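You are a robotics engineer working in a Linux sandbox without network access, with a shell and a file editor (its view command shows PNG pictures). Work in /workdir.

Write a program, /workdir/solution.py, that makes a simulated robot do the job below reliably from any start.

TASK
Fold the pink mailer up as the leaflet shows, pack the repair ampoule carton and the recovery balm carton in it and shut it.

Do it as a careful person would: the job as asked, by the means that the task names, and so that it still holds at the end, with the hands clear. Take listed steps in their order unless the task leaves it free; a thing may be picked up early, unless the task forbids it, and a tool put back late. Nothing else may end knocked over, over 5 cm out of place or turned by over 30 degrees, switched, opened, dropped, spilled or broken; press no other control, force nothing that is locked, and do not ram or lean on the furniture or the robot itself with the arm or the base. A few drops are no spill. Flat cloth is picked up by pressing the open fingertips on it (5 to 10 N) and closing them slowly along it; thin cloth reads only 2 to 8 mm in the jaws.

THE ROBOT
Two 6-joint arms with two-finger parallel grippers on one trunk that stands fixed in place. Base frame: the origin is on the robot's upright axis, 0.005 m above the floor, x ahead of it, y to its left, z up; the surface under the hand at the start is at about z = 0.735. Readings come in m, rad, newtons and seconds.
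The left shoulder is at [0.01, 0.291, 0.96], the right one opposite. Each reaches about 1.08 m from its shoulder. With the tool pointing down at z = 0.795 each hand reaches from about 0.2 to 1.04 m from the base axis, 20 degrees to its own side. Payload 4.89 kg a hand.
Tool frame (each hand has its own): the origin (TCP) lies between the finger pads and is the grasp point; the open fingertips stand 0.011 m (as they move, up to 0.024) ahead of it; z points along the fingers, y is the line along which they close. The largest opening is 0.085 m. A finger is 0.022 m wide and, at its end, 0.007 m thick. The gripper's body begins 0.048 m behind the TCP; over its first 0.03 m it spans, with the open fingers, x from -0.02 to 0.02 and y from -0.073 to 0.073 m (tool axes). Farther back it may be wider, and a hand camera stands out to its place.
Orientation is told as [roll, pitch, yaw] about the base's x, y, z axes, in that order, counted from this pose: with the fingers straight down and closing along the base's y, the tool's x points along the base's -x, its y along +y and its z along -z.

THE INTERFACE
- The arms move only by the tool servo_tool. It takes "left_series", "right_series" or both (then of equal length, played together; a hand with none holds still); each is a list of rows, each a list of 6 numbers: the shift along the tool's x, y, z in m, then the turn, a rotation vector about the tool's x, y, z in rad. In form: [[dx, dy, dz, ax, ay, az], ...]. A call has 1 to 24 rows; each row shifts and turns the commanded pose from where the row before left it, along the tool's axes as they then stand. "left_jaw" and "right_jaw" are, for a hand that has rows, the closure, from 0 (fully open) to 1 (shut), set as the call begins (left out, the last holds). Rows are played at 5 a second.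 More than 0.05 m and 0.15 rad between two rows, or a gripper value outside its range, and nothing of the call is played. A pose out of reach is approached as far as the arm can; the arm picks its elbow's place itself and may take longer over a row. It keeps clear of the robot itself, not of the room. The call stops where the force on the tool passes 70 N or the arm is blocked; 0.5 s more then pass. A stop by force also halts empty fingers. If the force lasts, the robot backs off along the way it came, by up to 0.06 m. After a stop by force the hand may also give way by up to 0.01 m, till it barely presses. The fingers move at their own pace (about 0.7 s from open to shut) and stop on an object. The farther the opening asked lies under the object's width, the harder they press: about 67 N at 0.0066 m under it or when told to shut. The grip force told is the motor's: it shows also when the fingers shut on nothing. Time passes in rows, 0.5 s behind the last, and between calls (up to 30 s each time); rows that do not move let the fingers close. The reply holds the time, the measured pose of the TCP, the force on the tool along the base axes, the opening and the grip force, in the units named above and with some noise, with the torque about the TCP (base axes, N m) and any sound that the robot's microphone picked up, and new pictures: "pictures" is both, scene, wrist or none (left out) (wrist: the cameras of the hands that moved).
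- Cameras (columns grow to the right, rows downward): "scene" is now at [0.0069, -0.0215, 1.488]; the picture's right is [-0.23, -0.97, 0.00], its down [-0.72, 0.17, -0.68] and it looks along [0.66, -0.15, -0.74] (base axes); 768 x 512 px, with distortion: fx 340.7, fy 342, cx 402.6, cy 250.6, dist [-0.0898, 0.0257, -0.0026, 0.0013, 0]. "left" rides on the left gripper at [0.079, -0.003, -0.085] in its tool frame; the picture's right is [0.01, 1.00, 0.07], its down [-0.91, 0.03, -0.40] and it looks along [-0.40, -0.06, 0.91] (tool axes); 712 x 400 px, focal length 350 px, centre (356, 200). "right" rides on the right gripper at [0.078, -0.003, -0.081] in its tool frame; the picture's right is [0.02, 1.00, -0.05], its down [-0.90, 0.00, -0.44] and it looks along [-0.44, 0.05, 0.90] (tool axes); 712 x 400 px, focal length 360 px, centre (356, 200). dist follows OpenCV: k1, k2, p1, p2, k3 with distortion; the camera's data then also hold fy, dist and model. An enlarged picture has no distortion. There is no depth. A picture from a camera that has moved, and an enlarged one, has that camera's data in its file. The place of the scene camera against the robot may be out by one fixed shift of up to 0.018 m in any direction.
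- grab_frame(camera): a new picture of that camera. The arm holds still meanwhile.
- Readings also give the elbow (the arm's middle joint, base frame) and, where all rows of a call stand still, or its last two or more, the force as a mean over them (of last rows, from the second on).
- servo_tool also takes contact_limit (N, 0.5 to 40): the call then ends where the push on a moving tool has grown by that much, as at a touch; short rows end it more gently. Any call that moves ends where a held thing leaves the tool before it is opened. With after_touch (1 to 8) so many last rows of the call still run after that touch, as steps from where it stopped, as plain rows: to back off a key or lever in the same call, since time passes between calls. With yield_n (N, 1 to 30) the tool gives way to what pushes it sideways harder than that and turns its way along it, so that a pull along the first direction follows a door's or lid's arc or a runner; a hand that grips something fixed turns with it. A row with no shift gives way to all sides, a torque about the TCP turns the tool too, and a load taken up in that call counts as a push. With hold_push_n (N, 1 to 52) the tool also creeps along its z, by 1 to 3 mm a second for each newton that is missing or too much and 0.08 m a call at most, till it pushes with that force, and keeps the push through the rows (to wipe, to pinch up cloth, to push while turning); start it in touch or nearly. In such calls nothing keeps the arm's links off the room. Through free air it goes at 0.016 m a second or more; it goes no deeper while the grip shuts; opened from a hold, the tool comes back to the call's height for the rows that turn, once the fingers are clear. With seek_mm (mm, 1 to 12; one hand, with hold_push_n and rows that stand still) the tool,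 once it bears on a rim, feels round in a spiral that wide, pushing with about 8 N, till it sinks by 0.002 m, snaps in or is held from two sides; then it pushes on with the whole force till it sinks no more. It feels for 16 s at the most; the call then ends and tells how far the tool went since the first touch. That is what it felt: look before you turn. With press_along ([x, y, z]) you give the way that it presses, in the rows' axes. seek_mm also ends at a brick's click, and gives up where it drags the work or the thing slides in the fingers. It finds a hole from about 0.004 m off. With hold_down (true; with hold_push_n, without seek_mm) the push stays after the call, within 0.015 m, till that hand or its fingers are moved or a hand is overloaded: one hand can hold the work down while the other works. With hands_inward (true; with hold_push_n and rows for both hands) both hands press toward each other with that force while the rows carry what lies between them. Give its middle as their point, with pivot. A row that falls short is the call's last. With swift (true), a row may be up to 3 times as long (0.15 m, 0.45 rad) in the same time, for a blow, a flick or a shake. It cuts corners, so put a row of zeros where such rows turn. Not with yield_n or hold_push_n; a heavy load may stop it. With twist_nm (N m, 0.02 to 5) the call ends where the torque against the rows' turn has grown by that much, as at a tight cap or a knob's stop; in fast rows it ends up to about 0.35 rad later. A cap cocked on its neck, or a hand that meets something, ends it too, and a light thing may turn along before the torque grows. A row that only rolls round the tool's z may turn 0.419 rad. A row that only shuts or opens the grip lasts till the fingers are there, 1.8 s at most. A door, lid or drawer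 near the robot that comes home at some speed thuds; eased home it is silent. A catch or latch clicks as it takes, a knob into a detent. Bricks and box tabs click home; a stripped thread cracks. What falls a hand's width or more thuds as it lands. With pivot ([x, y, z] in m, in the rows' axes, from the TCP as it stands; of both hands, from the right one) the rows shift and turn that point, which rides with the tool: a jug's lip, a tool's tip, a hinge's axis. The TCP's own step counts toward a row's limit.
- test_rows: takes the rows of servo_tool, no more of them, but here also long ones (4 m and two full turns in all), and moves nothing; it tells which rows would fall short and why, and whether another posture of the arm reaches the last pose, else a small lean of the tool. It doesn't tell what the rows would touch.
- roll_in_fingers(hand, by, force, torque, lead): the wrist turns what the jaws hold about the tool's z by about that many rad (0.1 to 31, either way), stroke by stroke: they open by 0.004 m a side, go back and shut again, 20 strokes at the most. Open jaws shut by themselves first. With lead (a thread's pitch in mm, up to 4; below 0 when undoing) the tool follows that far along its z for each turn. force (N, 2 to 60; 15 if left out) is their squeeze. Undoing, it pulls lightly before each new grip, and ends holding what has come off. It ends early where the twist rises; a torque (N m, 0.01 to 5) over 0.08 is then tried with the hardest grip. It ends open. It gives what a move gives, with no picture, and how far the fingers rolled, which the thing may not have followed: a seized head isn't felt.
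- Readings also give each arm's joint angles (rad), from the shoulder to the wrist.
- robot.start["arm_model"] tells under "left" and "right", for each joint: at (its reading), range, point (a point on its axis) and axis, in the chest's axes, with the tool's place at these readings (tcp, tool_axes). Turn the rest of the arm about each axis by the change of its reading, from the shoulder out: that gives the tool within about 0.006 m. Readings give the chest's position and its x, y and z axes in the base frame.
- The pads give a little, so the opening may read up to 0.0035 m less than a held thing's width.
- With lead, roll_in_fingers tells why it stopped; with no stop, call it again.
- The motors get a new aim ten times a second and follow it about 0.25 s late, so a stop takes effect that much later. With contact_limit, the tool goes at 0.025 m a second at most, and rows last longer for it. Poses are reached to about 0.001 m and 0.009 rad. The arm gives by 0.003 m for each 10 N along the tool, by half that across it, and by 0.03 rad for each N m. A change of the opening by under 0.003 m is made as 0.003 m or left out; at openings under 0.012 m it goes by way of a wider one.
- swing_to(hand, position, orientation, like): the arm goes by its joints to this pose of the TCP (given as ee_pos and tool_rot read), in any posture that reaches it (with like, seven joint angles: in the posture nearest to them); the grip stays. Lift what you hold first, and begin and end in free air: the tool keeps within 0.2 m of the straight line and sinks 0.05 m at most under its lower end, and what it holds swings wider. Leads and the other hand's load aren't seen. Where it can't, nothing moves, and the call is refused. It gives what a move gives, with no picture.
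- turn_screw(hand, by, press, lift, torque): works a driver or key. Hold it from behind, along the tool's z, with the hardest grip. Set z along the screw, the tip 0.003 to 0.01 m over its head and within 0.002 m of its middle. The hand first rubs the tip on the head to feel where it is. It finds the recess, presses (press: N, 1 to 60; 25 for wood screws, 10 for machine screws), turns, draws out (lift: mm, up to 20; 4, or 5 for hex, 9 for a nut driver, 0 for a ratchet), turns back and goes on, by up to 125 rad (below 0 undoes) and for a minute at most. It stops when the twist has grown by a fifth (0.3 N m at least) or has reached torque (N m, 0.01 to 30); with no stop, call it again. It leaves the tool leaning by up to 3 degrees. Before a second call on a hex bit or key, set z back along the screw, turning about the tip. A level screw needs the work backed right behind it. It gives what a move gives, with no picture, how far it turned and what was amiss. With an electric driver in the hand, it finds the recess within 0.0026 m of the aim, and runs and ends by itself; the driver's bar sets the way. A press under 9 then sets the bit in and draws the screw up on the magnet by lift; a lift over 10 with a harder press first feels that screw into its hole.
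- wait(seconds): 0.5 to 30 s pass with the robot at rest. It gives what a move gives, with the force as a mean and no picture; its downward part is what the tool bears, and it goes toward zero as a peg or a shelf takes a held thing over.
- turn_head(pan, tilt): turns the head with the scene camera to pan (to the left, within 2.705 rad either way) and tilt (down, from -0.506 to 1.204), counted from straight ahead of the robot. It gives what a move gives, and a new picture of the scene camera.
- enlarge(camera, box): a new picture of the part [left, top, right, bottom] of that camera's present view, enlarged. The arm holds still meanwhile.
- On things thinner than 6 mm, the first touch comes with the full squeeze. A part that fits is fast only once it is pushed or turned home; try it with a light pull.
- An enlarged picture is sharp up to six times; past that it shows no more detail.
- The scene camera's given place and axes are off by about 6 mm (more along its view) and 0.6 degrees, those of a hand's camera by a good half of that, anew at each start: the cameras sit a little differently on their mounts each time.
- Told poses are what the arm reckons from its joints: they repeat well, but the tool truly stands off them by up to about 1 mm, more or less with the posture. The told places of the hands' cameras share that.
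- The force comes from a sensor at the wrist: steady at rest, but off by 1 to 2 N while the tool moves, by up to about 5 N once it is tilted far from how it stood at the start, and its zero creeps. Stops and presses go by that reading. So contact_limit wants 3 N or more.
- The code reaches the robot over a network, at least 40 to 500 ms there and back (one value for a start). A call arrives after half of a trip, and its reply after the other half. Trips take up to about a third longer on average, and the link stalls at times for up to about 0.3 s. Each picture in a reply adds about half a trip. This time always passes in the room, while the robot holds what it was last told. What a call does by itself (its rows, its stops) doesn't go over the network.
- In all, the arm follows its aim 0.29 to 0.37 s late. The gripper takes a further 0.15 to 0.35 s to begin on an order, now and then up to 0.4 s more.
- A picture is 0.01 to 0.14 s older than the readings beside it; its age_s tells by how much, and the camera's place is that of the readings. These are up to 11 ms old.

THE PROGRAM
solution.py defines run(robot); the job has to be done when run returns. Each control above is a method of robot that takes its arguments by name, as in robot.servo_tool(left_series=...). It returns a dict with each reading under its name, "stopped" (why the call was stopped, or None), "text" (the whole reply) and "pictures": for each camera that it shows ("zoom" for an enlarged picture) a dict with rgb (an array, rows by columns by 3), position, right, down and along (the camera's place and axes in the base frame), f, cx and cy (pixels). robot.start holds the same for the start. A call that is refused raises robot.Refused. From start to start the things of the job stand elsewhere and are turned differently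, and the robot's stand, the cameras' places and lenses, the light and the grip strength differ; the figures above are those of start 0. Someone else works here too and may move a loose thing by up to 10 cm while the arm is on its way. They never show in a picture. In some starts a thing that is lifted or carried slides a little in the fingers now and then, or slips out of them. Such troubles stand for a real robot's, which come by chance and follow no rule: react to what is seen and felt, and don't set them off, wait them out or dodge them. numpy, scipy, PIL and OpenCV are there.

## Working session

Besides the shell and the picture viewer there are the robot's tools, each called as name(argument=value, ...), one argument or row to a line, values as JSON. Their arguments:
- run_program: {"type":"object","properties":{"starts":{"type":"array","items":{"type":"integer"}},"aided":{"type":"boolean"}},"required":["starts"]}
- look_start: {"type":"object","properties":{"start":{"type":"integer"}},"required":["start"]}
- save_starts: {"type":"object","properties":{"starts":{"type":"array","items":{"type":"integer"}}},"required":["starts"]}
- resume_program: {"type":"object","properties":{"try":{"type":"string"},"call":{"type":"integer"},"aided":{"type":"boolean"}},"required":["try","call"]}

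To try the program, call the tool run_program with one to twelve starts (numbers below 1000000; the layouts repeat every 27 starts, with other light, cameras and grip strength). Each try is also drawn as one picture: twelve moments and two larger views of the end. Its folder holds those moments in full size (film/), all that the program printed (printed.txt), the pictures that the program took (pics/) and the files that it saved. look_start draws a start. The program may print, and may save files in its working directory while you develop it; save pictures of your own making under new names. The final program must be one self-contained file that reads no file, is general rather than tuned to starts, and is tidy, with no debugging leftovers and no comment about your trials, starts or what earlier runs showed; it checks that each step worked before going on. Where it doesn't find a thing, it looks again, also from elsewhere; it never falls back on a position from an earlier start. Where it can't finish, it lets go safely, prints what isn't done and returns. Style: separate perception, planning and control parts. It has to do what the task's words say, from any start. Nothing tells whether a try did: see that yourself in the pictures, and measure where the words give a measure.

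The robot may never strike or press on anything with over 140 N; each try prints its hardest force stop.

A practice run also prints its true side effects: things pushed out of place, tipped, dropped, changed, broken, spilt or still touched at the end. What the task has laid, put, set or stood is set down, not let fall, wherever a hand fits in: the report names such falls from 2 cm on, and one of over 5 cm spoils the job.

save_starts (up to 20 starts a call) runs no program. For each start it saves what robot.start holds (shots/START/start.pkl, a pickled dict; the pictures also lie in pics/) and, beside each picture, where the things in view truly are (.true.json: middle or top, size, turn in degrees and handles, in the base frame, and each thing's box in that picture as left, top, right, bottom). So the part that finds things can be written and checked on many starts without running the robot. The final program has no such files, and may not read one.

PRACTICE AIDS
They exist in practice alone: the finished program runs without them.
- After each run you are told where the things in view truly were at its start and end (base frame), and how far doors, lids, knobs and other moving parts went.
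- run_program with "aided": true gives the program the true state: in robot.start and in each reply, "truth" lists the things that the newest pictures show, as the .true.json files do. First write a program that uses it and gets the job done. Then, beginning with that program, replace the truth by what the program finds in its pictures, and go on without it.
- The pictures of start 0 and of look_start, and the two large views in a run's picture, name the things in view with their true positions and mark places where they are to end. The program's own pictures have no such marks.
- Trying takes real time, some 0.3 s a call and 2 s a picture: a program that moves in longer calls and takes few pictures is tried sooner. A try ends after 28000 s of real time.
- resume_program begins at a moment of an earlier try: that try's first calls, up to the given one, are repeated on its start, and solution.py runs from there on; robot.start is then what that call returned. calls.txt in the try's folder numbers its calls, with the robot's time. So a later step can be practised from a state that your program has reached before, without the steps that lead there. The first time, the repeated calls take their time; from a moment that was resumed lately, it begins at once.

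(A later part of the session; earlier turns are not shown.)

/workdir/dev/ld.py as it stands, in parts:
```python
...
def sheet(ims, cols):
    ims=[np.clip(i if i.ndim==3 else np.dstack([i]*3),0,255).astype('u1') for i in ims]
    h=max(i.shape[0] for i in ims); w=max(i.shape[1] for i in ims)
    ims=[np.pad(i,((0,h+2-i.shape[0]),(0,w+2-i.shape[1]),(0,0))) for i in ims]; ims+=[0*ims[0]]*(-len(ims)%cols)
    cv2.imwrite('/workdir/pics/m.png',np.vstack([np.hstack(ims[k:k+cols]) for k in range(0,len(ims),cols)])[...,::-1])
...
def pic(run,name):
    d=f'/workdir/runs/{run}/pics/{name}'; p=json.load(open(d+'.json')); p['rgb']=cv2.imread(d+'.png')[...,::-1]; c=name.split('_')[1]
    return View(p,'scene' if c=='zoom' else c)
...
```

View /workdir/pics/m.png

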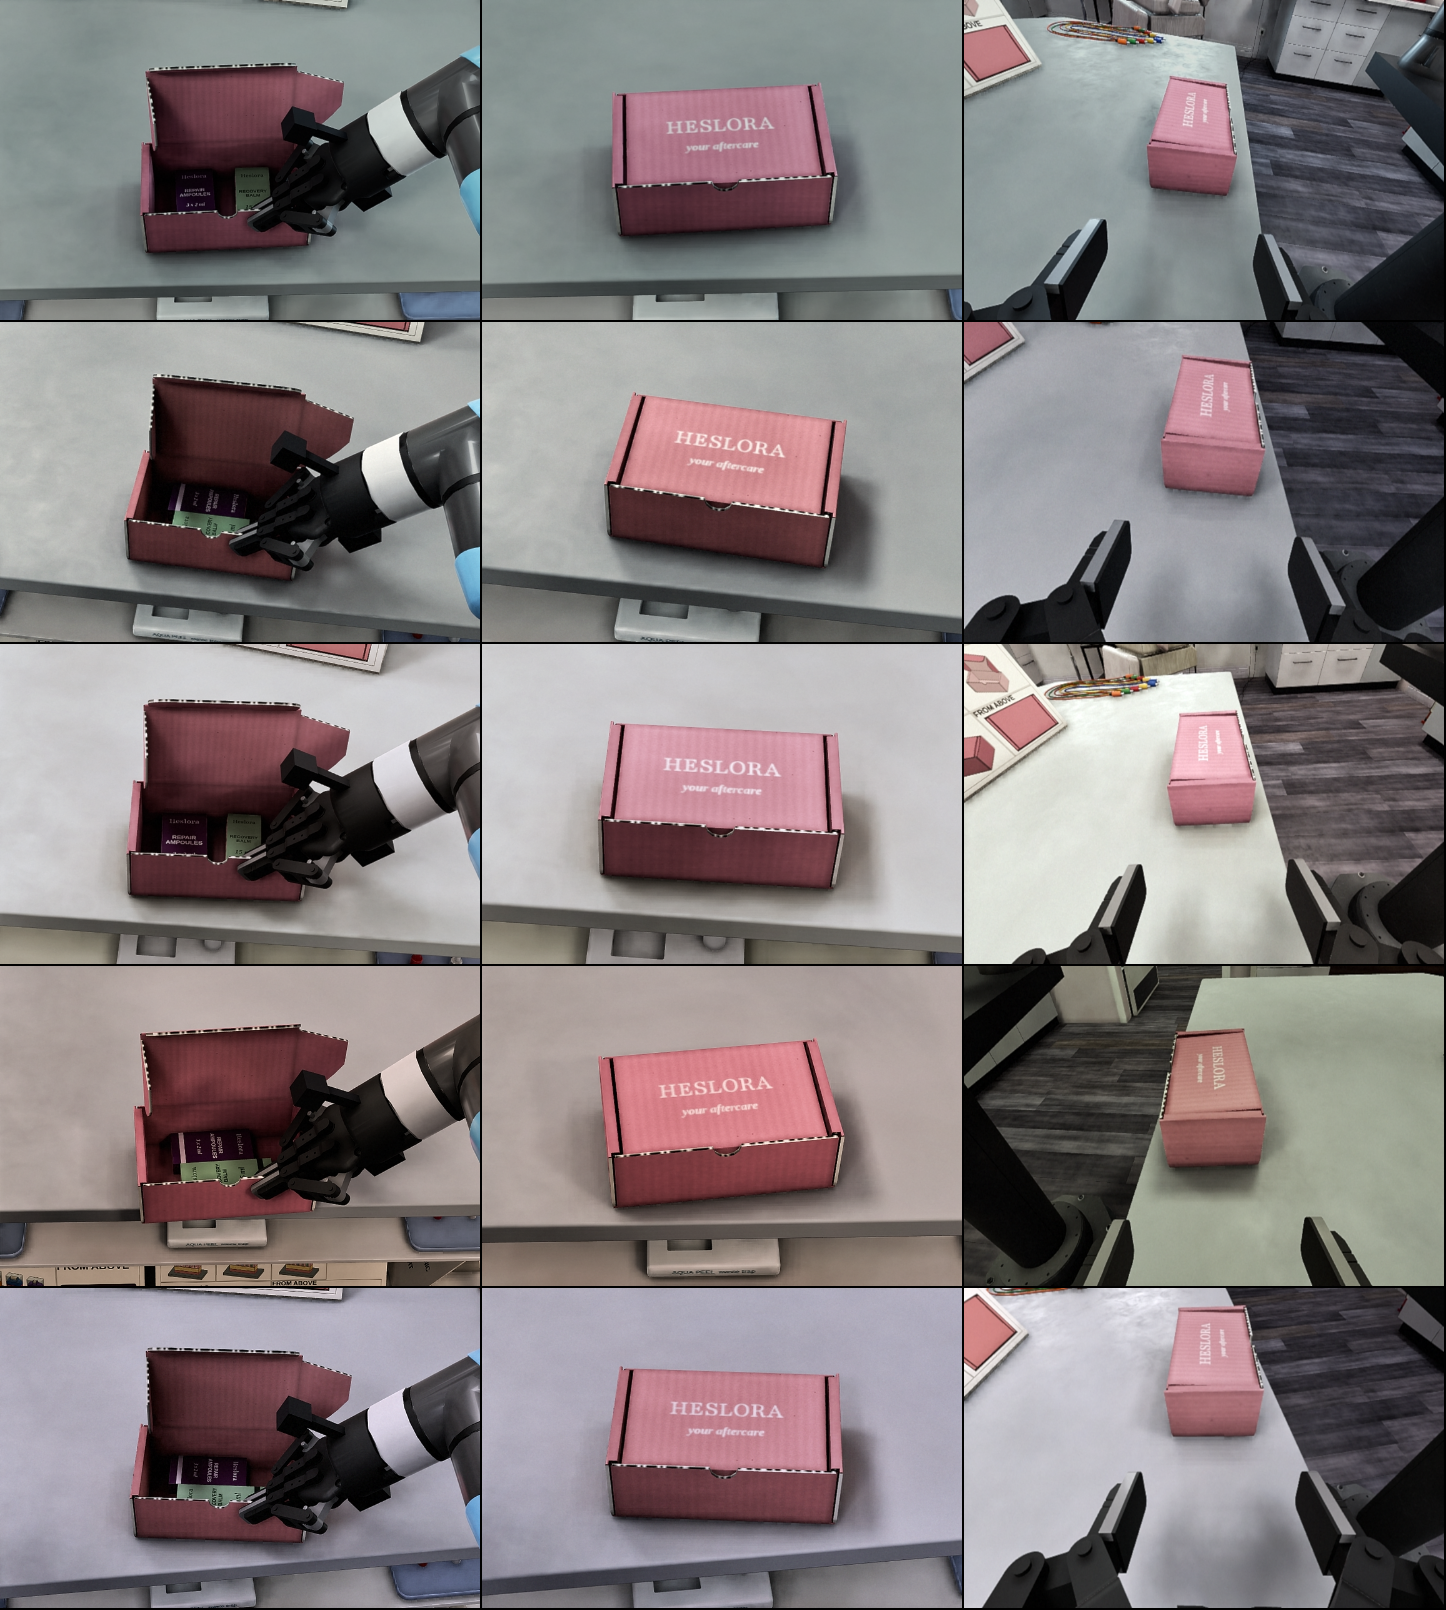

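```bash
cd /workdir; sed -n 18,90p runs/082_start25/calls.txt | cut -c1-200; cat dev/src/e_job.py
```

```text
18 26.9 s servo_tool
19 28.6 s servo_tool
20 29.9 s servo_tool
21 35.1 s servo_tool
22 36.2 s servo_tool
23 38.3 s servo_tool
24 38.4 s enlarge
25 42.3 s servo_tool
26 45.0 s servo_tool
27 46.7 s servo_tool
28 48.5 s servo_tool
29 50.0 s servo_tool
30 51.3 s servo_tool
31 52.7 s servo_tool
32 54.4 s servo_tool
33 56.1 s servo_tool
34 57.4 s servo_tool
35 63.0 s servo_tool
36 68.5 s servo_tool
37 74.0 s servo_tool
38 75.4 s servo_tool
39 77.2 s servo_tool
40 81.0 s servo_tool
41 81.0 s enlarge
42 82.7 s servo_tool
43 84.2 s servo_tool
44 84.3 s enlarge
45 86.6 s servo_tool
46 88.3 s servo_tool
47 92.1 s servo_tool
48 93.2 s servo_tool
49 95.3 s servo_tool
50 95.3 s enlarge
51 99.2 s servo_tool
52 102.0 s servo_tool
53 103.9 s servo_tool
54 105.6 s servo_tool
55 107.1 s servo_tool
56 108.5 s servo_tool
57 109.8 s servo_tool
58 111.5 s servo_tool
59 113.2 s servo_tool
60 114.6 s servo_tool
61 120.2 s servo_tool
62 125.7 s servo_tool
63 131.2 s servo_tool
64 132.5 s servo_tool
65 135.2 s servo_tool
66 139.8 s servo_tool
67 139.9 s enlarge
68 142.5 s servo_tool
69 143.9 s servo_tool
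70 145.2 s servo_tool
71 146.9 s servo_tool
72 149.1 s servo_tool
73 150.4 s servo_tool
74 153.5 s servo_tool
75 159.9 s servo_tool
76 162.1 s servo_tool
77 163.6 s servo_tool
78 167.0 s servo_tool
79 167.1 s enlarge
80 170.6 s servo_tool
81 173.9 s servo_tool
82 175.4 s servo_tool
83 179.2 s servo_tool
84 181.9 s servo_tool
85 183.0 s servo_tool
86 183.1 s enlarge
87 187.3 s servo_tool
88 192.8 s servo_tool
89 198.4 s servo_tool
90 200.7 s servo_tool
class Job:
    """The leaflet's steps. Each checks its result and raises Failure if it has to be done again."""

    def __init__(self, robot):
        self.arms = Arms(robot)
        self.eyes = Eyes(robot)
        self.frame = None       # of the mailer
        self.edge = None        # of the table
        self.place = None       # where the blank is to be folded
        self.swivel = 0         # by which the mailer is to be turned once it is held
        self.folds = {}         # the creases' angles, as last seen or as expected
        self.holder = None      # the hand that has the front wall
        self.locked = set()     # the sides whose tabs are in the floor
        self.way_back = {}      # for a hand with a carton, the path that puts it back
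        self.lengthwise = None  # whether the cartons are to lie along the box rather than across it
        self.berths = {}        # the side of the box in which each packed carton lies
        self.tuck = TUCK_FOLD   # how far the tuck flap is folded on its way in

    def steps(self):
        yield "find the mailer", self.survey
        yield "raise the back wall", self.raise_back_wall
        yield "raise the front wall", self.raise_front_wall
        for side in (RIGHT, LEFT):
            yield f"fold in the {HAND[side]} ears", partial(self.fold_ears, side)
        for side in SIDES:
            yield f"raise the {HAND[side]} outer wall", partial(self.raise_outer_wall, side)
        for side in SIDES:
            yield f"lock the {HAND[side]} inner wall", partial(self.lock_inner_wall, side)
        yield "size up the cartons", self.size_up_cartons
        for name in CARTONS:
            yield f"pack the {name}", partial(self.pack, name)
        yield "fold the tuck flap", self.fold_tuck
        for side in SIDES:
            yield f"fold the lid's {HAND[side]} wing", partial(self.fold_wing, side)
        yield "shut the lid", self.shut_lid

    # --- Moves and looks that all steps share

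    def go(self, paths, jaws=None, **options):
        placed = {side: self.frame @ for_hand(side, np.array(path)) for side, path in paths.items()}
        return self.arms.move(placed, jaws, **options)

    def park(self, *sides):
        paths = {}
        for side in sides or SIDES:
            raised = for_hand(side, inverse(self.frame) @ self.arms.aim[side])
            raised[2, 3] = max(raised[2, 3], 140)
            paths[side] = [raised, PARKED]
        self.go(paths)
        self.arms.shed_drift(paths)

    def look(self, *creases):
        """Find the mailer again, and how far these creases are folded."""
        for margin in (50, 200):
            corners = corners_at(self.frame, self.folds)
            view = self.eyes.zoom(np.vstack([corners + margin * way for way in (U, -U, V, -V)]))
            fit = find_mailer(view, self.frame, self.folds, creases)
            if fit:
                self.frame, self.folds = fit.frame, fit.folds
                return
        raise Failure("the mailer is not to be seen as expected")

    def look_after_trouble(self):
        """Walls that are not locked yet may have sprung back."""
        self.look(*(wall for wall in ("front", "back") if wall in self.folds and not self.locked))

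    def expect(self, crease, least):
        if self.folds.get(crease, 0) < least:
            raise Failure(f"the {crease} crease stands at {self.folds.get(crease, 0):.0f} degrees")

    def pinch(self, side, name):
        self.arms.set_jaws({side: SHUT})
        if not 1.5 < self.arms.opening(side) < 6:
            raise Failure(f"the fingers missed the {name}")

    def hold(self, side):
        """Have this hand hold the front wall upright, taking it over from the other if need be."""
        if self.holder == side and self.arms.opening(side) > 1.5:
            return
        if self.holder and self.arms.opening(self.holder) < 1.5:
            raise Failure("the front wall slipped from the fingers")
        angle = 90 if self.holder or self.locked else min(self.folds.get("front", 0), FRONT_WALL_REST)
        near = on_front_wall(angle) @ BACKED_OFF
        self.go({side: [shift(z=np.interp(angle, (0, 90), (90, 40))) @ near, near]}, {side: WALL_GAP})
        if not self.go({side: on_front_wall(angle)}, step=5, contact_limit=12):
            raise Failure("the fingers did not get round the front wall")
        self.pinch(side, "front wall")
        self.let_go()
        self.holder = side
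        if angle < 89 and not self.go({side: arc(on_front_wall, angle, 90, step=3)}, contact_limit=35):
            raise Failure("the front wall does not come upright")
        self.folds["front"] = 90

    def let_go(self):
        side, self.holder = self.holder, None
        if side:
            self.arms.set_jaws({side: WALL_GAP})
            self.arms.move({side: self.arms.aim[side] @ BACKED_OFF}, step=25)
            self.park(side)

    def carry(self, frame):
        """Slide the held mailer to another place."""
        self.arms.move({self.holder: frame @ inverse(self.frame) @ self.arms.aim[self.holder]}, step=10)
        self.frame = frame

    def withdraw(self):
        """Put back what is carried, let go of the mailer and take the hands away."""
        if self.holder and not self.locked:
            self.folds["front"] = FRONT_WALL_REST
        way_back, self.way_back, self.holder = self.way_back, {}, None
        for side, path in way_back.items():
            if self.arms.squeeze(side) > 5:
                self.arms.move({side: path[:-1]}, step=25)
                self.arms.move({side: path[-1]}, step=5, contact_limit=4)
        self.arms.set_jaws({side: min(OPEN, self.arms.opening(side) + 16) for side in SIDES})
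        if self.frame is not None:
            self.park()

    # --- Finding things

    def survey(self):
        """Find the blank, feel the table's height, line up the cameras on the blank and choose where to work."""
        for pan in (None, 0.0, 0.5, -0.5):
            if pan is not None:
                self.eyes.turn_head(pan, 0.8)
            rough = find_blank(self.eyes.grab("scene"))
            if rough is not None:
                break
        else:
            raise Failure("no pink blank is in sight")

        self.frame = shift(*rough[:3, 3]) @ turn(Z, -90)
        self.go(both([on_blank(120), on_blank(30)]), both(SHUT))
        for side in SIDES:
            if self.go({side: on_blank(-30)}, step=5, contact_limit=4):
                raise Failure("the table was not felt under the blank")
        felt = np.mean([apply(self.arms.pose(side), HEEL)[2] for side in SIDES])
        self.frame[2, 3] = rough[2, 3] = felt - 2 * SKIN - 0.5
        self.arms.lift(SIDES, 80)

        views = []
        for pose in (OVERVIEW, SIDE_VIEW):
            self.go(both(pose), both(OPEN))
            views += self.hand_views()
        self.go(both(PARKED))
        views.append(self.eyes.zoom(corners_at(rough, {})))
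        fit = line_up_cameras(views, rough)
        if not fit:
            raise Failure("the cameras disagree about the blank")
        self.frame, self.eyes.mounts = fit.frame, fit.mounts
        self.edge = find_table_edge(views[2:4], self.frame)
        if self.edge is None:
            raise Failure("the table's front edge is not in sight")

        views = self.hand_views()
        cartons = [self.spot_carton(name, views) or self.seek_carton(name) for name in CARTONS]
        self.place, self.swivel = work_place(self.edge, [carton.frame[:3, 3] for carton in cartons])

    def spot_carton(self, name, views):
        """The carton as the nearest of these cameras sees it, or None."""
        sights = [(view, find_carton(view, self.frame @ shift(y=100), CARTONS[name])) for view in views]
        sights = [(np.linalg.norm(eye_in(view, carton.frame)), carton) for view, carton in sights if carton]
        return min(sights, key=lambda sight: sight[0])[1] if sights else None

    def seek_carton(self, name):
        for lookout in LOOKOUTS:
            self.go(both(lookout), both(OPEN))
            carton = self.spot_carton(name, self.hand_views())
            if carton:
                return carton
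        raise Failure(f"the {name} is not in sight")

    def hand_views(self):
        return [self.eyes.grab(camera) for camera in HAND.values()]

    # --- Walls

    def push_blank(self, way, notches):
        """Slide the blank that way, each of these hands pushing in a notch on the side given for it."""
        ends = {hand: pushing_end(side, way) for hand, side in notches.items()}

        def by_its_notch(hand, height):
            return self.frame @ for_hand(notches[hand], by_notch(ends[hand], height))

        self.arms.move({hand: [by_its_notch(hand, 60), by_its_notch(hand, 20)] for hand in ends}, both(SHUT))
        # A fingertip that does not bear on the table may climb onto the card, but a front notch overhangs.
        self.arms.move({hand: by_its_notch(hand, 4 if end == BACK else 0.3) for hand, end in ends.items()}, step=4)
        self.arms.press_down([hand for hand, end in ends.items() if end == BACK], 5)
        places = np.array([self.frame @ shift(*part * way[:2, 3]) @ turn(Z, part * heading(way[:, 0]))
                           for part in np.linspace(0, 1, 8)])
        self.arms.move({hand: places @ into_notch(side, ends[hand]) @ inverse(self.frame) @ self.arms.aim[hand]
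                        for hand, side in notches.items()}, step=8)
        self.arms.lift(notches, 30, step=15)
        self.frame = places[-1]
        self.park()
        self.look()

    def slide_to_edge(self):
        for _ in range(5):
            way = inverse(self.frame) @ self.place
            if abs(way[0, 3]) < 15 and abs(way[1, 3]) < 4 and abs(heading(way[:, 0])) < 1.5:
                return
            near = self.nearer_hand()
            if notch_too_far(-near, self.frame):
                self.go({-near: STOOD_BACK})
                self.push_blank(drawn_in(-near), {near: -near})
            else:
                self.push_blank(way, {side: side for side in SIDES})
        raise Failure("the blank does not stay at the table's edge")

    def raise_back_wall(self):
        """Tip the blank over the table's edge, reach under its lid and fold it up from there."""
        if self.folds.get("back", 0) < 45:
            self.slide_to_edge()
            lifter = self.nearer_hand()
            presser = -lifter
            beside = shift(67) @ under_tuck(7)
            self.go({presser: [on_overhang(110), on_overhang(30)],
                     lifter: [shift(z=90) @ beside, shift(z=30) @ beside]}, both(SHUT))
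            self.go({presser: [on_overhang(6), on_overhang(-10)], lifter: beside}, step=5)
            self.go({lifter: under_tuck(7)}, step=14)
            self.go({presser: on_overhang(5)}, step=3)
            self.go({presser: [on_overhang(30), on_floor(30)]})
            self.go({presser: on_floor(7)}, step=8)
            self.arms.press_down([presser], 28)
            self.frame, self.folds["back"] = self.frame @ shift(y=-3), 65
            self.go({lifter: arc(under_tuck, 7, 138, 66, 138, 66, 138, 60)})
            self.go({lifter: [shift(72) @ under_tuck(60), shift(190) @ under_tuck(60)],
                     presser: [on_floor(15), shift(0, -30) @ on_floor(40)]})
            self.park()
            self.look("back")
        self.expect("back", 45)

    def nearer_hand(self):
        return min(SIDES, key=lambda side: stretch(side, self.frame @ for_hand(side, under_tuck(7))))

    def raise_front_wall(self):
        """Push the overhanging wall up from below, then take hold of it and fold it past upright."""
        presser = self.nearer_hand()
        lifter = -presser
        if self.folds.get("front", 0) < 35:
            start = 8 if self.folds.get("front", 0) > 20 else -24
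            below = under_front_wall(start)
            if start < 0 and apply(inverse(self.edge), self.frame[:3, 3])[1] > EDGE_DISTANCE + 8:
                self.slide_to_edge()
            self.go({presser: [shift(100, 0, 0) @ on_floor_from_side(110), on_floor_from_side(30)]}, {presser: SHUT})
            self.go({presser: on_floor_from_side(7)}, step=8)
            self.arms.press_down([presser], 38)
            self.go({lifter: [shift(0, -28, 100) @ below, shift(0, -28) @ below, below]}, {lifter: SHUT})
            self.folds["front"] = 50
            self.go({lifter: [*arc(under_front_wall, start, 105, 40), shift(0, -50, 10) @ under_front_wall(40)]})
            self.go({presser: [on_floor_from_side(30), shift(100) @ on_floor_from_side(110)]})
            self.park()
            self.look("front")
            self.expect("front", 35)
        self.hold(lifter)
        self.go({lifter: arc(on_front_wall, 90, 120, 90)})
        self.carry(self.frame @ shift(y=12) @ turn(Z, self.swivel))
        self.swivel = 0
        self.look("front")
        self.expect("front", 70)

    def fold_ears(self, side):
        self.hold(-side)
        for ear in (partial(behind_ear, BACK, self.folds["back"]), partial(behind_ear, FRONT, 90)):
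            self.go({side: [shift(40, 0, 70) @ ear(-25, 75), shift(z=35) @ ear(-25, 75), ear(-35)]}, {side: SHUT})
            self.go({side: [*arc(ear, -35, *[164, 165, 75] * 3, step=13), shift(70, 0, 15) @ ear(75)]})
        ears = [f"{HAND[side]} {end} ear" for end in ("front", "back")]
        self.folds.update(dict.fromkeys(ears, 82))
        self.park(side)
        self.look("back", *ears)
        for name in ears:
            self.expect(name, 40)

    def raise_outer_wall(self, side):
        """Tilt the mailer until the side flap leaves the table, shovel under it and lift it."""
        holder, name = -side, HAND[side] + " outer"
        self.hold(holder)
        held = for_hand(holder, inverse(self.frame) @ self.arms.aim[holder])
        foot, tilt = (92, 8.5) if self.folds.get(HAND[holder] + " outer", 0) > 20 else (222, 6)

        def tilted(angle):
            return turn(V, angle, (foot, 0, 0)) @ held

        def leaning(angle):
            return turn(U, angle, (0, -HALF_DEPTH, SKIN)) @ held

        self.go({side: [scoop(250, 110), scoop(245, 40)]}, {side: OPEN})
        self.go({holder: arc(tilted, 0, tilt, step=1.5), side: scoop(235, 10)})
        self.go({side: scoop(203, 10)}, step=12)
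        self.go({holder: arc(tilted, tilt, 0, step=1.5) + arc(leaning, 0, 25)})
        self.go({side: arc(under_side_flap, 5, 100)})
        self.go({side: [*arc(under_side_flap, 100, 30, step=10), shift(110) @ under_side_flap(30)]})
        self.go({holder: arc(leaning, 25, 0)})
        self.folds[name] = 40
        self.park(side)
        self.look(name, "back")
        self.expect(name, 12)

    def roll_inner_wall(self, side):
        if HAND[side] + " inner" in self.folds:
            start = round_rolled_wall(20)
            self.go({side: [shift(50, 0, 100) @ start, shift(45) @ start]}, {side: ROLL_GAP})
            path = [start, *arc(round_rolled_wall, 20, 90), astride_side_wall(ROLL_GAP, 54, 0)]
        else:
            lifting = partial(under_side_flap, radius=107, blade=UPPER_NAIL)
            start = lifting(7)
            approach = [shift(45, 0, 100) @ start, shift(40) @ start, start]
            self.go({side: approach + arc(lifting, 7, 85, 62)}, {side: SHUT})
            self.arms.set_jaws({side: ROLL_GAP})
            path = arc(over_wall_top, -10, 110, step=10)
        self.go({side: [*path, shift(8) @ astride_side_wall(ROLL_GAP, 48, 0)]}, step=7)
        self.folds.update({HAND[side] + " top": 50, HAND[side] + " inner": 62})

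    def seat_tabs(self, side):
        """Squeeze the walls together, no harder than needed, and drag the inner one down till it clicks."""
        for gap, height, lean in PINCHES:
            self.go({side: astride_side_wall(gap, height, lean)}, {side: gap}, step=4, rest=1)
        for tighter in (4.9, *[SHUT] * 8):
            gap = self.arms.opening(side)
            if gap < SQUEEZED or self.arms.clicks:
                break
            self.go({side: rocking(gap)}, {side: tighter})
        for _ in range(5):
            if self.arms.clicks or self.arms.force(side)[2] > 30:
                break
            self.arms.lift([side], -6, step=2, rest=1)
        self.go({side: astride_side_wall(gap, 16, 0)}, step=6)
        self.arms.set_jaws({side: 26})
        self.go({side: on_wall_top(95)})
        self.arms.set_jaws({side: SHUT})
        self.go({side: on_wall_top(68)})
        self.go({side: on_wall_top(42)}, step=2, contact_limit=15 if self.arms.clicks else 40)
        self.go({side: on_wall_top(110)})

    def lock_inner_wall(self, side):
        """Roll the inner wall over the ears and press its tabs into the floor's slots."""
        other, outer = -side, HAND[side] + " outer"
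        ears = partial(on_ears, self.folds[HAND[other] + " back ear"])
        if other in self.locked:
            self.hold(other)
        else:
            self.hold(side)
            back = np.clip(self.folds["back"], 35, 80)
            self.go({other: [ears(back, 150), ears(back, 74)]}, {other: EARS_GAP})
            self.go({other: [ears(back), *arc(ears, back, 90), shift(z=-3) @ ears(90)]}, step=3)
            self.let_go()

        self.arms.clicks = 0
        for _ in range(3):
            if not self.arms.clicks:
                self.roll_inner_wall(side)
                self.seat_tabs(side)
        if not self.holder:
            self.go({other: shift(0, -10, 60) @ ears(90)}, step=10)
        self.let_go()
        if self.arms.clicks:
            self.locked.add(side)
            parts = ("outer", "top", "inner", "front ear", "back ear")
            self.folds.update(dict.fromkeys(["front", "back", *(f"{HAND[side]} {part}" for part in parts)], 89))
        self.park()
        self.look(outer)
        if self.folds[outer] < 75 or not self.arms.clicks:
            self.locked.discard(side)
            raise Failure("the tabs did not click into the floor")

    # --- Cartons

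    def is_packed(self, name):
        view = self.eyes.zoom(corners_at(self.frame, self.folds))
        return shows_inside(view, self.frame, CARTONS[name])

    def look_closely(self, side, name, carton):
        """A near view that shows the carton whole, and the carton as seen in it."""
        for slant in SLANTS:
            self.arms.move({side: carton.frame @ carton_view(side, carton, slant)}, {side: OPEN})
            view = self.eyes.grab(HAND[side])
            seen = find_carton(view, carton.frame, CARTONS[name], NEARBY)
            if seen and is_whole(seen):
                return view, seen
            carton = seen or carton
        raise Failure(f"the {name} is not to be seen where it was")

    def sightings(self, name):
        """Yields the hand, its view and the carton, whenever that lies where the hand went to look."""
        carton = self.seek_carton(name)
        side = RIGHT if apply(inverse(self.frame), carton.frame[:3, 3])[0] > 0 else LEFT
        self.park(-side)
        for _ in range(6):
            before = carton
            view, carton = self.look_closely(side, name, before)
            if coincide(carton, before):
                yield side, view, measure_across(view, carton, CARTONS[name])
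        raise Failure(f"the {name} does not stay under the hand")

    def size_up_cartons(self):
        sights = [next(self.sightings(name)) for name in CARTONS]
        self.lengthwise = any(carton.length > LONGEST_CROSSWISE for _, _, carton in sights)

    def pick_up(self, name):
        for count, (side, view, carton) in enumerate(self.sightings(name)):
            grip = carton_grip(side, carton, self.lengthwise)
            self.arms.move({side: shift(z=24) @ carton.frame @ grip}, {side: carton.width + 24}, step=30)
            if count > 1 or has_stayed(carton, view, self.eyes.grab(HAND[side])):
                break
        if not self.arms.move({side: carton.frame @ grip}, step=5, contact_limit=6):
            raise Failure(f"the fingers did not get round the {name}")
        if not self.arms.grip_gently(side, carton.width):
            raise Failure(f"the fingers closed beside the {name}")
        return side, carton, grip

    def lay_in(self, name):
        hand, carton, grip = self.pick_up(name)
        taken = [side for other, side in self.berths.items() if other != name]
        side = self.berths[name] = -taken[0] if taken and not self.lengthwise else hand

        def holding(places):
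            return self.frame @ np.array(places) @ grip

        ways = ways_in(side, carton, self.lengthwise)
        route = holding(way_to_box(hand, inverse(self.frame) @ carton.frame, ways[0][0], self.lengthwise))
        self.way_back = {hand: route[::-1]}
        self.arms.move({hand: route}, step=30, carrying=True)
        for way in ways:
            self.arms.move({hand: holding(way[:2])}, step=5, carrying=True)
            self.arms.move({hand: holding(way[2:])}, step=5, carrying=True, contact_limit=4)
            if self.arms.pose(hand)[2, 3] < holding(way[-1])[2, 3] + 17:
                break
        else:
            raise Failure(f"the {name} did not go down to the box's floor")
        self.way_back = {}
        self.arms.set_jaws({hand: self.arms.opening(hand) + 6})
        self.arms.move({hand: holding([shift(z=24) @ way[-1], shift(0, -3, 79) @ way[-1]])}, step=20)
        self.park()
        self.look()

    def settle_cartons(self):
        """Tip the box back between two fingers, so that the cartons slide to its back wall."""
        self.go(both([shift(z=80) @ beside_box(25), beside_box(12)]), both(SHUT))
        self.go(both([beside_box(-3.5), *arc(partial(beside_box, -3.5), 0, 40, 0), beside_box(8)]), step=4)
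        self.park()
        self.look()

    def pack(self, name):
        if not (name in self.berths and self.is_packed(name)):
            self.lay_in(name)
        if self.lengthwise:
            self.settle_cartons()
        if not self.is_packed(name):
            raise Failure(f"the {name} is not to be seen in the box")

    # --- Lid

    def fold_tuck(self):
        """One hand keeps the lid upright while the other folds its tuck flap."""
        side = self.nearer_hand()
        self.go({side: on_lid_side(85), -side: [shift(150, -20) @ on_tuck(-25), shift(110) @ on_tuck(-25)]},
                {side: WALL_GAP, -side: SHUT})
        self.go({side: on_lid_side()}, step=15)
        self.pinch(side, "lid")
        self.go({-side: [on_tuck(-25), *arc(on_tuck, -25, 105, 106, 35, step=12), shift(200, 0, 10) @ on_tuck(35)]})
        self.arms.set_jaws({side: WALL_GAP})
        self.go({side: on_lid_side(85)})
        self.folds["tuck"] = TUCK_REST
        self.park()
        self.look("tuck")
        self.expect("tuck", 30)

    def fold_wing(self, side):
        """Fold the wing flat onto the lid twice, so that it springs back no farther than square."""
        name, start = HAND[side] + " wing", behind_wing(-25)
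        self.hold(-side)
        self.go({side: [shift(90, -40, 30) @ start, shift(70) @ start, start]}, {side: WING_GAP})
        for angle in (-25, 60):
            self.go({side: arc(behind_wing, angle, 140, step=12)})
            self.go({side: astride_lid(30)}, {side: 30}, step=8)
            self.go({side: astride_lid(WING_PINCH)}, {side: WING_PINCH}, step=5, rest=3)
            self.arms.set_jaws({side: WING_GAP})
            self.go({side: arc(behind_wing, 135, 60, step=13)})
        self.go({side: shift(90, 0, 30) @ behind_wing(60)})
        self.folds[name] = 95
        self.park(side)
        self.look(name)
        self.expect(name, 65)

    def lead_tuck_in(self, side, lid):
        """Take the lid and its tuck flap between the fingers and turn them down as one."""
        def turned(start, end):
            return [astride_tuck(angle, angle, self.tuck) for angle in (start, *sweep(start, end, 3))]

        self.go({side: arc(partial(over_tuck, lid), 20, self.tuck - 4)})
        self.go({side: turned(lid, lid)}, {side: TUCK_PINCH})
        self.go({side: turned(lid, 45)})
        reached = 66 if self.go({side: turned(45, TUCK_LED)}, contact_limit=8) else 52
        self.go({side: arc(partial(astride_tuck, reached), reached - 6, 0, step=5)})
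        if sticks_out(self.eyes.grab(HAND[side]), self.frame) or reached < TUCKED:
            self.tuck += 4
            self.go({side: arc(astride_tuck, reached, 30, step=3)})
            self.release_lid(side)
            raise Failure("the tuck flap did not pass the front wall")

    def release_lid(self, side):
        self.arms.lift([side], 30, step=2)
        self.go({side: shift(z=140) @ astride_tuck(90), -side: [behind_box(15), shift(70) @ behind_box(15)]})
        self.park()

    def press_lid(self, force):
        """Whether the lid goes all the way down under that force, with the other hand backing the box."""
        side, lid = self.nearer_hand(), self.folds["lid"]
        above = shift(z=25) @ over_tuck(lid, 20) if lid < TUCKED else astride_tuck(50)
        self.folds = with_lid_at(self.folds, 90)
        self.go({side: [shift(150, 0, 30) @ above, shift(z=20) @ above, above],
                 -side: [shift(130, 0, 60) @ behind_box(15), shift(70) @ behind_box(15), behind_box(12)]},
                {side: TUCK_GAP, -side: SHUT})
        self.go({-side: behind_box(-1.5)}, step=4)
        if lid < TUCKED:
            self.lead_tuck_in(side, lid)
        self.go({side: astride_tuck(66)}, {side: TUCK_PINCH}, step=7, rest=1)
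        missed = self.go({side: arc(astride_tuck, 66, 111, step=3)}, contact_limit=force)
        short = self.arms.pose(side)[2, 3] - (self.frame @ astride_tuck(90))[2, 3]
        self.release_lid(side)
        if missed:
            raise Failure("the fingers missed the lid")
        self.look()
        return short < 4

    def look_at_lid(self):
        side = self.nearer_hand()
        self.go({side: LID_VIEW}, {side: OPEN})
        overlay = Overlay(self.eyes.grab(HAND[side]), self.frame)
        self.folds = overlay.best_lid(self.frame, self.folds)
        self.park(side)
        if overlay.agreement(self.frame, self.folds) < 0.8:
            raise Failure("the box is not to be seen from the side")

    def shut_lid(self):
        if self.holder:
            self.carry(clear_of_edge(self.frame, self.edge))
            self.let_go()
            self.look()
        self.look_at_lid()
        if not self.press_lid(10):
            self.settle_cartons()
            self.look_at_lid()
            if not self.press_lid(30):
                raise Failure("the lid does not go all the way down")
        self.look_at_lid()
        self.expect("lid", 86)


def run(robot):
    job = Job(robot)
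    steps = list(job.steps())
    for index, (name, step) in enumerate(steps):
        for attempt in range(5):
            try:
                if attempt and index:
                    job.look_after_trouble()
                step()
                break
            except (Failure, robot.Refused) as trouble:
                print(f"Trouble trying to {name}: {trouble}")
                with suppress(Failure, robot.Refused):
                    job.withdraw()
        else:
            print("Not done: " + "; ".join(name for name, _ in steps[index:]))
            return
    print("The mailer is folded, packed and shut.")
```

```bash
cd /workdir/dev; cat > v82.py <<'E'
from ld import *
ims=[cv2.resize(pic('082_start25',n).rgb,(600,400)) for n in ('016_zoom','029_zoom','053_zoom','056_zoom','064_zoom','087_zoom')]
sheet(ims,3)
E
python3 v82.py; cat src/d_control.py
```

```text
# ============================================================================
# Control
# ============================================================================

TOOL_AT_ZERO = np.diag([-1.0, 1.0, -1.0])
MAX_ROWS = 24


class Arms:
    """Moves both hands through poses in the base frame and keeps the newest readings."""

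    def __init__(self, robot):
        self.robot = robot
        self.reading = robot.start
        self.aim = {side: self.pose(side) for side in SIDES}
        self.clicks = 0

    def pose(self, side):
        pose = shift(*1000 * np.array(self.reading[HAND[side] + "_ee_pos"]))
        told = Rotation.from_euler("xyz", self.reading[HAND[side] + "_tool_rot"])
        pose[:3, :3] = told.as_matrix() @ TOOL_AT_ZERO
        return pose

    def force(self, side):
        return np.array(self.reading[HAND[side] + "_force"])

    def opening(self, side):
        return 1000 * self.reading[HAND[side] + "_width"]

    def squeeze(self, side):
        return self.reading[HAND[side] + "_grasp_force"]

    def move(self, paths, jaws=None, step=45.0, rest=0, carrying=False, **options):
        """Play one pose or a list of poses per hand, at most step mm a row; jaws are openings in mm.

        Returns False if a touch that was asked for ended the move.
        """
        jaws = jaws or {}
        tracks = self._interpolate({**{side: self.aim[side] for side in jaws}, **paths}, step, rest)
        while any(len(track) > 1 for track in tracks.values()):
            order = {HAND[side] + "_series": self._rows(track[:MAX_ROWS + 1]) for side, track in tracks.items()}
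            order.update({HAND[side] + "_jaw": float(1 - gap / OPEN) for side, gap in jaws.items()})
            self.reading = self.robot.servo_tool(**order, **options)
            stop, text = self.reading["stopped"], self.reading["text"]
            self.clicks += "".join(re.findall("heard:.*", text)).count("click")
            if stop:
                row = int(re.search(r"row (\d+)", stop + " row 1").group(1))
                ahead = {**self.aim, **{side: track[min(row, len(track) - 1):] for side, track in tracks.items()}}
                self.aim = {side: self.pose(side) for side in SIDES}
                if "contact_limit" in options and "changed" in stop:
                    return False
                if carrying or "left the tool" not in stop:
                    raise Failure("a move " + stop)
                # Card that springs away from the pads also counts as having left the tool.
                tracks = self._interpolate(ahead, step, rest)
                continue
            for side, track in tracks.items():
                tracks[side] = track = track[min(MAX_ROWS, len(track) - 1):]
                self.aim[side] = self.pose(side) if "hand out of reach" in text else track[0]
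            for side, track in tracks.items():
                if np.linalg.norm(track[0][:3, 3] - self.aim[side][:3, 3]) > 30:
                    raise Failure(f"the {HAND[side]} hand cannot reach its place")
                track[0] = self.aim[side]
        return True

    def _interpolate(self, paths, step, rest):
        paths = {side: [within_reach(side, pose) for pose in np.reshape(path, (-1, 4, 4))]
                 for side, path in paths.items()}
        tracks = {side: [self.aim[side]] for side in paths}
        for index in range(max(map(len, paths.values()), default=0)):
            legs, count = {}, 1
            for side, path in paths.items():
                leg = inverse(tracks[side][-1]) @ path[min(index, len(path) - 1)]
                spin = Rotation.from_matrix(leg[:3, :3]).as_rotvec(degrees=True)
                legs[side] = tracks[side][-1], leg[:3, 3], spin
                size = max(np.linalg.norm(leg[:3, 3]) / step, np.linalg.norm(spin) / 8)
                count = max(count, int(np.ceil(size - 1e-6)))
            for side, (start, way, spin) in legs.items():
                tracks[side] += [start @ shift(*way * part) @ turn(spin, part)
                                 for part in np.arange(1, count + 1) / count]
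        return {side: track + track[-1:] * rest for side, track in tracks.items()}

    @staticmethod
    def _rows(track):
        legs = [inverse(before) @ after for before, after in zip(track, track[1:])]
        return [np.r_[leg[:3, 3] / 1000, Rotation.from_matrix(leg[:3, :3]).as_rotvec()].round(7).tolist()
                for leg in legs]

    def shed_drift(self, sides):
        """Rows are relative, so their small errors add up; hands in free air tell where the aim really is."""
        for side in sides:
            self.aim[side] = shift(*(self.pose(side) - self.aim[side])[:3, 3]) @ self.aim[side]

    def set_jaws(self, jaws, rest=0):
        self.move({}, jaws, rest=rest)

    def grip_gently(self, side, width):
        """Close on a frail thing of known width, and farther only while the squeeze is too light."""
        for more in (5.5, 2.0, -2.9, -6.1, -9.3):
            self.set_jaws({side: width + more}, rest=2)
            if self.squeeze(side) > 6:
                return True
        return False

    def lift(self, sides, height, **options):
        return self.move({side: shift(z=height) @ self.aim[side] for side in sides}, **options)

    def press_down(self, sides, force):
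        """From 4 mm above a surface, press on it with that force and with none along it."""
        self.lift(sides, 0, rest=2)
        zero = {side: self.force(side) for side in sides}
        self.lift(sides, -6.5, step=2.5, rest=2)
        for _ in range(5):
            goals = {}
            for side in sides:
                felt = self.force(side) - zero[side]
                if abs(felt[2] - force) > max(0.15 * force, 2) or np.hypot(*felt[:2]) > 2.5:
                    along = felt[:2] * force / max(felt[2], force / 4)
                    goals[side] = shift(*0.25 * along, 0.4 * (felt[2] - force)) @ self.aim[side]
            if not goals:
                return
            self.move(goals, step=3, rest=2)
```

View /workdir/pics/m.png

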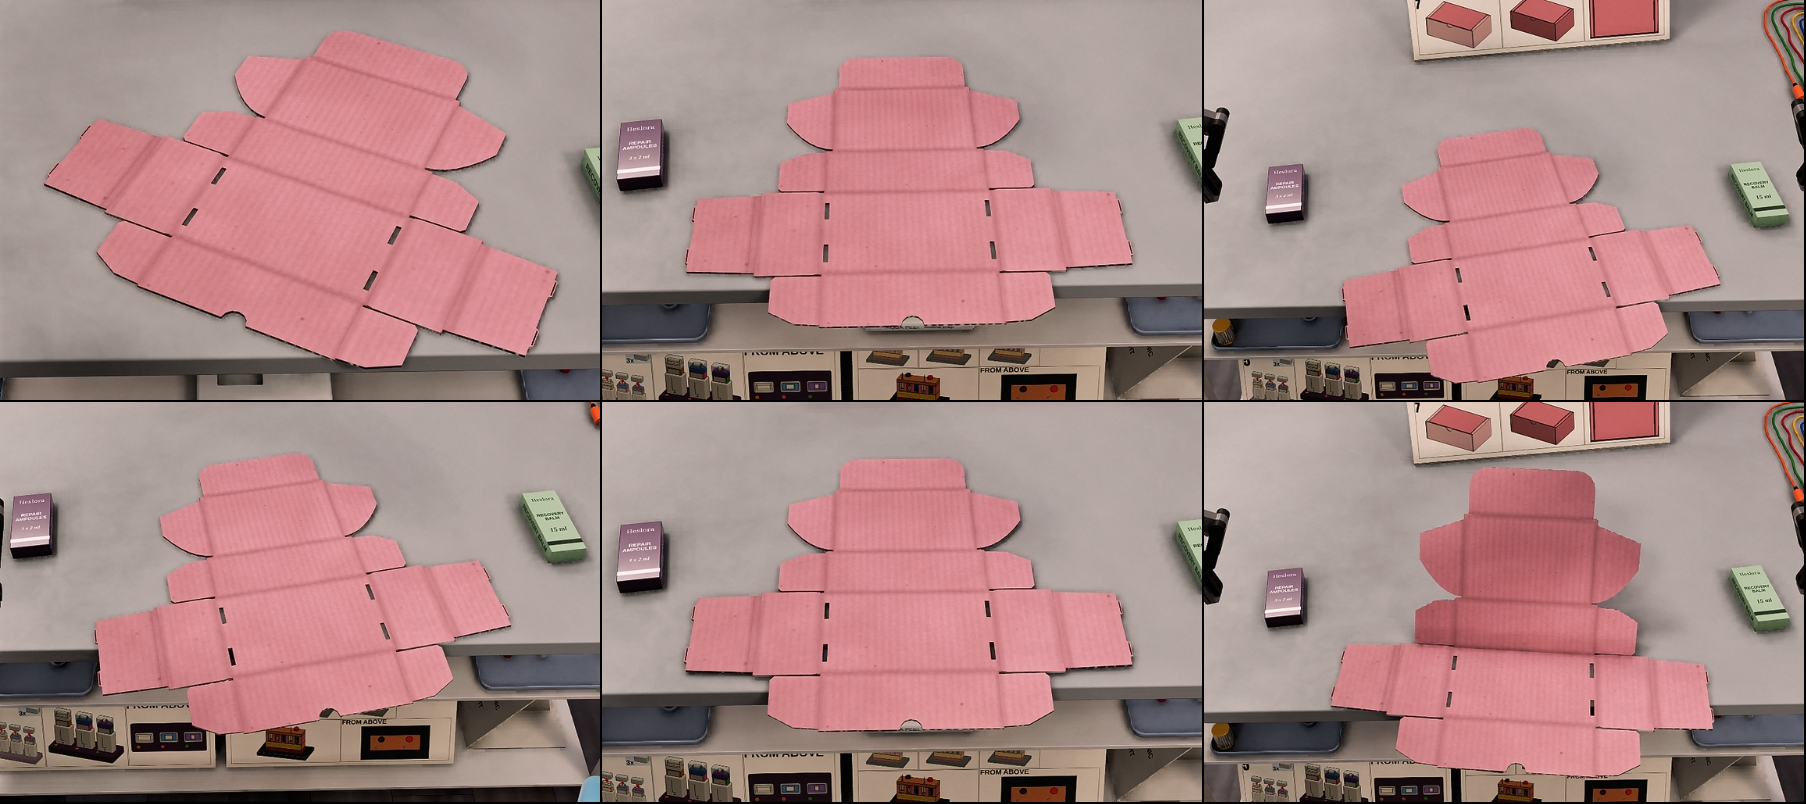

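```bash
cd /workdir/dev; cat mk.sh; cat tape.py; cat lg.sh sm.sh; cat rp.py; cat t26.py
```

```text
#!/bin/bash
# mk.sh [max troubles] [try:call,try:call..] [rows per call after replay] [stop at call] : logging build;  mk.sh final : clean build
cd /workdir/dev
if [ "$1" = final ]; then cat src/*.py > ../solution.py
else { cat src/*.py dv2.py; echo "MAX_TROUBLES = ${1:-1}"; echo "RESUME = '$2'"; echo "SLOW, STOP = ${3:-24}, ${4:-99999}"; cat tape.py; } > ../solution.py; fi
python3 -m py_compile ../solution.py

# ---- dev harness: record replies, replay the first N on a resumed try
import pickle as _pk, sys as _sys, io as _io
class Tape:
    def __init__(s, robot, src, n):
        s._r = robot; s.Refused = robot.Refused; s._old = []; s.count = 0; s._out = _sys.stdout
        s._f = open('tape.pkl', 'wb'); s.start = robot.start
        if src:
            f = open(f'/workdir/runs/{src}/tape.pkl', 'rb'); s.start = _pk.load(f)
            s._old = [_pk.load(f) for _ in range(n)]; _sys.stdout = _io.StringIO()
        _pk.dump(dict(s.start), s._f)
    def __getattr__(s, name):
        def call(**kw):
            s.count += 1
            if s.count > STOP: raise KeyboardInterrupt
            if s._old:
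                nm, k, r = s._old.pop(0)
                same = nm == name and k.keys() == kw.keys() and all(k[a] == kw[a] or (np.shape(k[a]) == np.shape(kw[a]) and not isinstance(k[a], str) and np.allclose(k[a], kw[a], atol=2e-5)) for a in k)
                if not same: print('REPLAY DIFFERS at', s.count, nm, name, file=s._out)
                if not s._old: _sys.stdout = s._out
            else:
                try: r = getattr(s._r, name)(**kw)
                except s.Refused as e: r = str(e)
            _pk.dump((name, kw, r), s._f); s._f.flush()
            if isinstance(r, str): raise s.Refused(r)
            return r
        return call
_run = run
def run(robot):
    global RESUME
    cands = [c.split(':') for c in RESUME.split(',') if c]; RESUME = ('', 0)
    for t, n in cands:
        when = float(open(f'/workdir/runs/{t}/calls.txt').read().split('\n')[int(n)-1].split()[1])
        if abs(when-robot.start['time_s']) < 0.3: RESUME = (t, int(n))
    assert RESUME[0] or robot.start['time_s'] < 5
    _run(Tape(robot, *RESUME))

_move0 = Arms.move
def move(self, *a, **k):
    global MAX_ROWS
    if self.robot.r.count >= RESUME[1]: MAX_ROWS = SLOW
    return _move0(self, *a, **k)
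Arms.move = move
#!/bin/bash
# lg.sh run_startS from [to]
d=/workdir/runs/$1; [ -d $d ] || d=$(ls -d $d* | head -1)
awk -v a=${2:-0} -v b=${3:-9999} '$1>=a && $1<=b' $d/log.txt | grep -v -E "press_down:(2|4) " | cut -c1-150
#!/bin/bash
for r in /workdir/runs/$1*; do echo == $r; grep -E "LOOK|TROUB|!" $r/log.txt | grep -v -E "survey:13|pack:.*changed" | cut -c1-150; done
import glob
def rep(old,new,n=1):
    hits=[p for p in glob.glob('/workdir/dev/src/*.py') if old in open(p).read()]
    assert len(hits)==1 or (n==0 and hits),(len(hits),old)
    for p in hits:
        s=open(p).read(); assert n==0 or s.count(old)==n,(s.count(old),old); open(p,'w').write(s.replace(old,new))
from ld import *
import sys,os,types
src=open('dv2.py').read(); exec(src[src.index('class _Spy'):src.index('    def state')])
run=sys.argv[1]; T=load(run); L={int(l.split()[0]):l.split()[1] for l in open(f'/workdir/runs/{run}/log.txt') if ':' in l.split()[1]}
from ik import rpose
for i in range(int(sys.argv[2]),int(sys.argv[3])):
    nm,k,r=T[i]
    if nm!='servo_tool': continue
    seen={t['name']:t for t in r.get('truth') or []}; F=_Spy.true_frame(types.SimpleNamespace(seen=seen))@shift(z=-2)
    o=f'{i} {L[i]:14s}'
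    for s,h in HAND.items():
        P=inverse(F)@rpose(r,h); C=apply(P,[(x,y,24) for x in (-11,11) for y in (-6.5,6.5)])
        o+=f' | {apply(P,TIP).round(1)} low {C[:,2].min():.1f} lean {np.degrees(np.arccos(-P[2,2])):.0f} st {stretch(s,rpose(r,h)):.0f} F {(F[:3,:3].T@r[h+"_force"]).round(1)}'
    print(o)
```

```bash
cd /workdir/dev; cat dv2.py; ./mk.sh 3 "" 24 41
```

```text
# ---- dev logging (truth is only printed, never used)
np.set_printoptions(suppress=True, linewidth=200, precision=1)
import inspect as _ins, time as _time
_SHORT = lambda n: ''.join(w[0] for w in n.split()[2:]).upper() if n.split()[-1] != 'wing' else n.split()[2][0].upper()+'Wg'
class _Spy:
    def __init__(s, robot):
        s.r = robot; s.start = robot.start; s.Refused = robot.Refused; s.old = {}; s.note(robot.start); s.f = open('log.txt', 'w'); s.job = None
    def note(s, r): s.seen = {t['name']: t for t in r.get('truth') or []}
    def log(s, *a): print(s.r.count, *a, file=s.f, flush=True)
    def true_frame(s):
        d = s.seen; t = d['pink mailer']; c = np.array(t['centre'])*1000; M = shift(*c)@turn(Z, t['yaw'])
        L = {'front wall': (0,-54), 'back wall': (0,54), 'left outer wall': (-90.7,0), 'right outer wall': (90.7,0)}
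        for k, g in (('left', -1), ('right', 1)):
            if abs(d.get(f'pink mailer {k} outer wall', {}).get('now', 9)) < 1: L[k+' wall top'] = (g*153.7, 0); L[k+' inner wall'] = (g*160.7, 0)
        A = [(0,0)]; B = [c[:2]]
        for n, p in L.items():
            if 'pink mailer '+n in d: A.append(p); B.append(np.array(d['pink mailer '+n]['pivot'][:2])*1000)
        A = np.array(A)@[1,1j]; B = np.array(B)@[1,1j]
        if len(A) > 3:
            w = ((B-B.mean())*(A-A.mean()).conj()).sum(); w /= abs(w); o = B.mean()-w*A.mean()
            M = shift(o.real, o.imag, c[2]) @ turn(Z, np.degrees(np.angle(w)))
        return M
    def state(s):
        A = {_SHORT(n): t['now'] for n, t in sorted(s.seen.items()) if 'now' in t and 'mailer' in n}
        ch = {n: v for n, v in A.items() if abs(v-s.old.get(n, 0)) > 2.5}; s.old.update(ch); o = ' '.join(f"{n}={v:.0f}" for n, v in ch.items())
        if 'pink mailer' in s.seen and s.job and s.job.frame is not None:
            D = inverse(s.job.frame)@s.true_frame(); o += f" @{D[0,3]:.0f},{D[1,3]:.0f},{D[2,3]-2:.0f} y{heading(D[:,0]):.1f}".replace('-0,','0,').replace('-0 ','0 ')
            if s.seen['pink mailer']['tilt']: o += f" t{s.seen['pink mailer']['tilt']}"
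        return o
    def __getattr__(s, name):
        def call(**kw):
            r = getattr(s.r, name)(**kw); s.note(r)
            if name == 'servo_tool':
                fr = next((f for f in _ins.stack(0)[1:] if f.function not in ('move','go','lift','set_jaws')))
                odd = [l for l in r['text'].split('\n') if not l.startswith(('time_s','left_','right_','chest','head pan','stopped','stops so')) and 'joints allow' not in l]
                if r['stopped']: odd.insert(0, 'STOP ' + r['stopped'][11:70])
                odd = ' | '.join(odd).replace(', approached as far as the arm can','').replace(' (1 is at the shoulder)','')
                R = s.job.frame[:3,:3].T if s.job.frame is not None else np.eye(3)
                s.log(f'{fr.function[-12:]}:{fr.lineno-fr.frame.f_code.co_firstlineno}', *[f"{h[0]}{','.join(str(int(round(x))) for x in R@r[h+'_force'])} w{1000*r[h+'_width']:.0f}" for h in ('left','right') if h+'_series' in kw or np.linalg.norm(r[h+'_force']) > 6], s.state(), '!'+odd[:170] if odd else '')
                if 'reach' in odd: print(s.r.count, fr.function, odd[:150])
            return r
        return call
_look = Job.look
def _look2(self, *c):
    spy = self.arms.robot; before = spy.__dict__.get('lastfolds', {})
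    try: _look(self, *c)
    finally: spy.log('LOOK', ' '.join(f"{k.replace('left ','l').replace('right ','r').replace(' ','')}:{v:.0f}" for k, v in self.folds.items() if k in c or abs(v-before.get(k,0)) > 3), spy.state()); spy.lastfolds = dict(self.folds)
Job.look = _look2
_init = Job.__init__
def _init2(self, robot): _init(self, robot); robot.job = self
Job.__init__ = _init2
_withdraw = Job.withdraw
def _withdraw2(self):
    spy = self.arms.robot; spy.log('TROUBLE', _sys.exc_info()[1]); spy.troubles = spy.__dict__.get('troubles', 0)+1; print('at call', spy.r.count)
    if spy.troubles > MAX_TROUBLES: raise KeyboardInterrupt
    _withdraw(self)
Job.withdraw = _withdraw2
_run0 = run
def run(robot):
    with suppress(KeyboardInterrupt): _run0(_Spy(robot))
_fm = find_mailer
def find_mailer(view, frame, folds, creases):
    with open('looks.pkl', 'ab') as f: _pk.dump((dict(vars(view), rgb=view.rgb.astype('u1')), frame, dict(folds), creases), f)
    return _fm(view, frame, folds, creases)
_lal = Job.look_at_lid
def _lal2(self):
    _lal(self); self.arms.robot.log('LOOK LID', self.folds['lid'], 'true', self.arms.robot.seen.get('pink mailer lid', {}).get('now'))
Job.look_at_lid = _lal2
```

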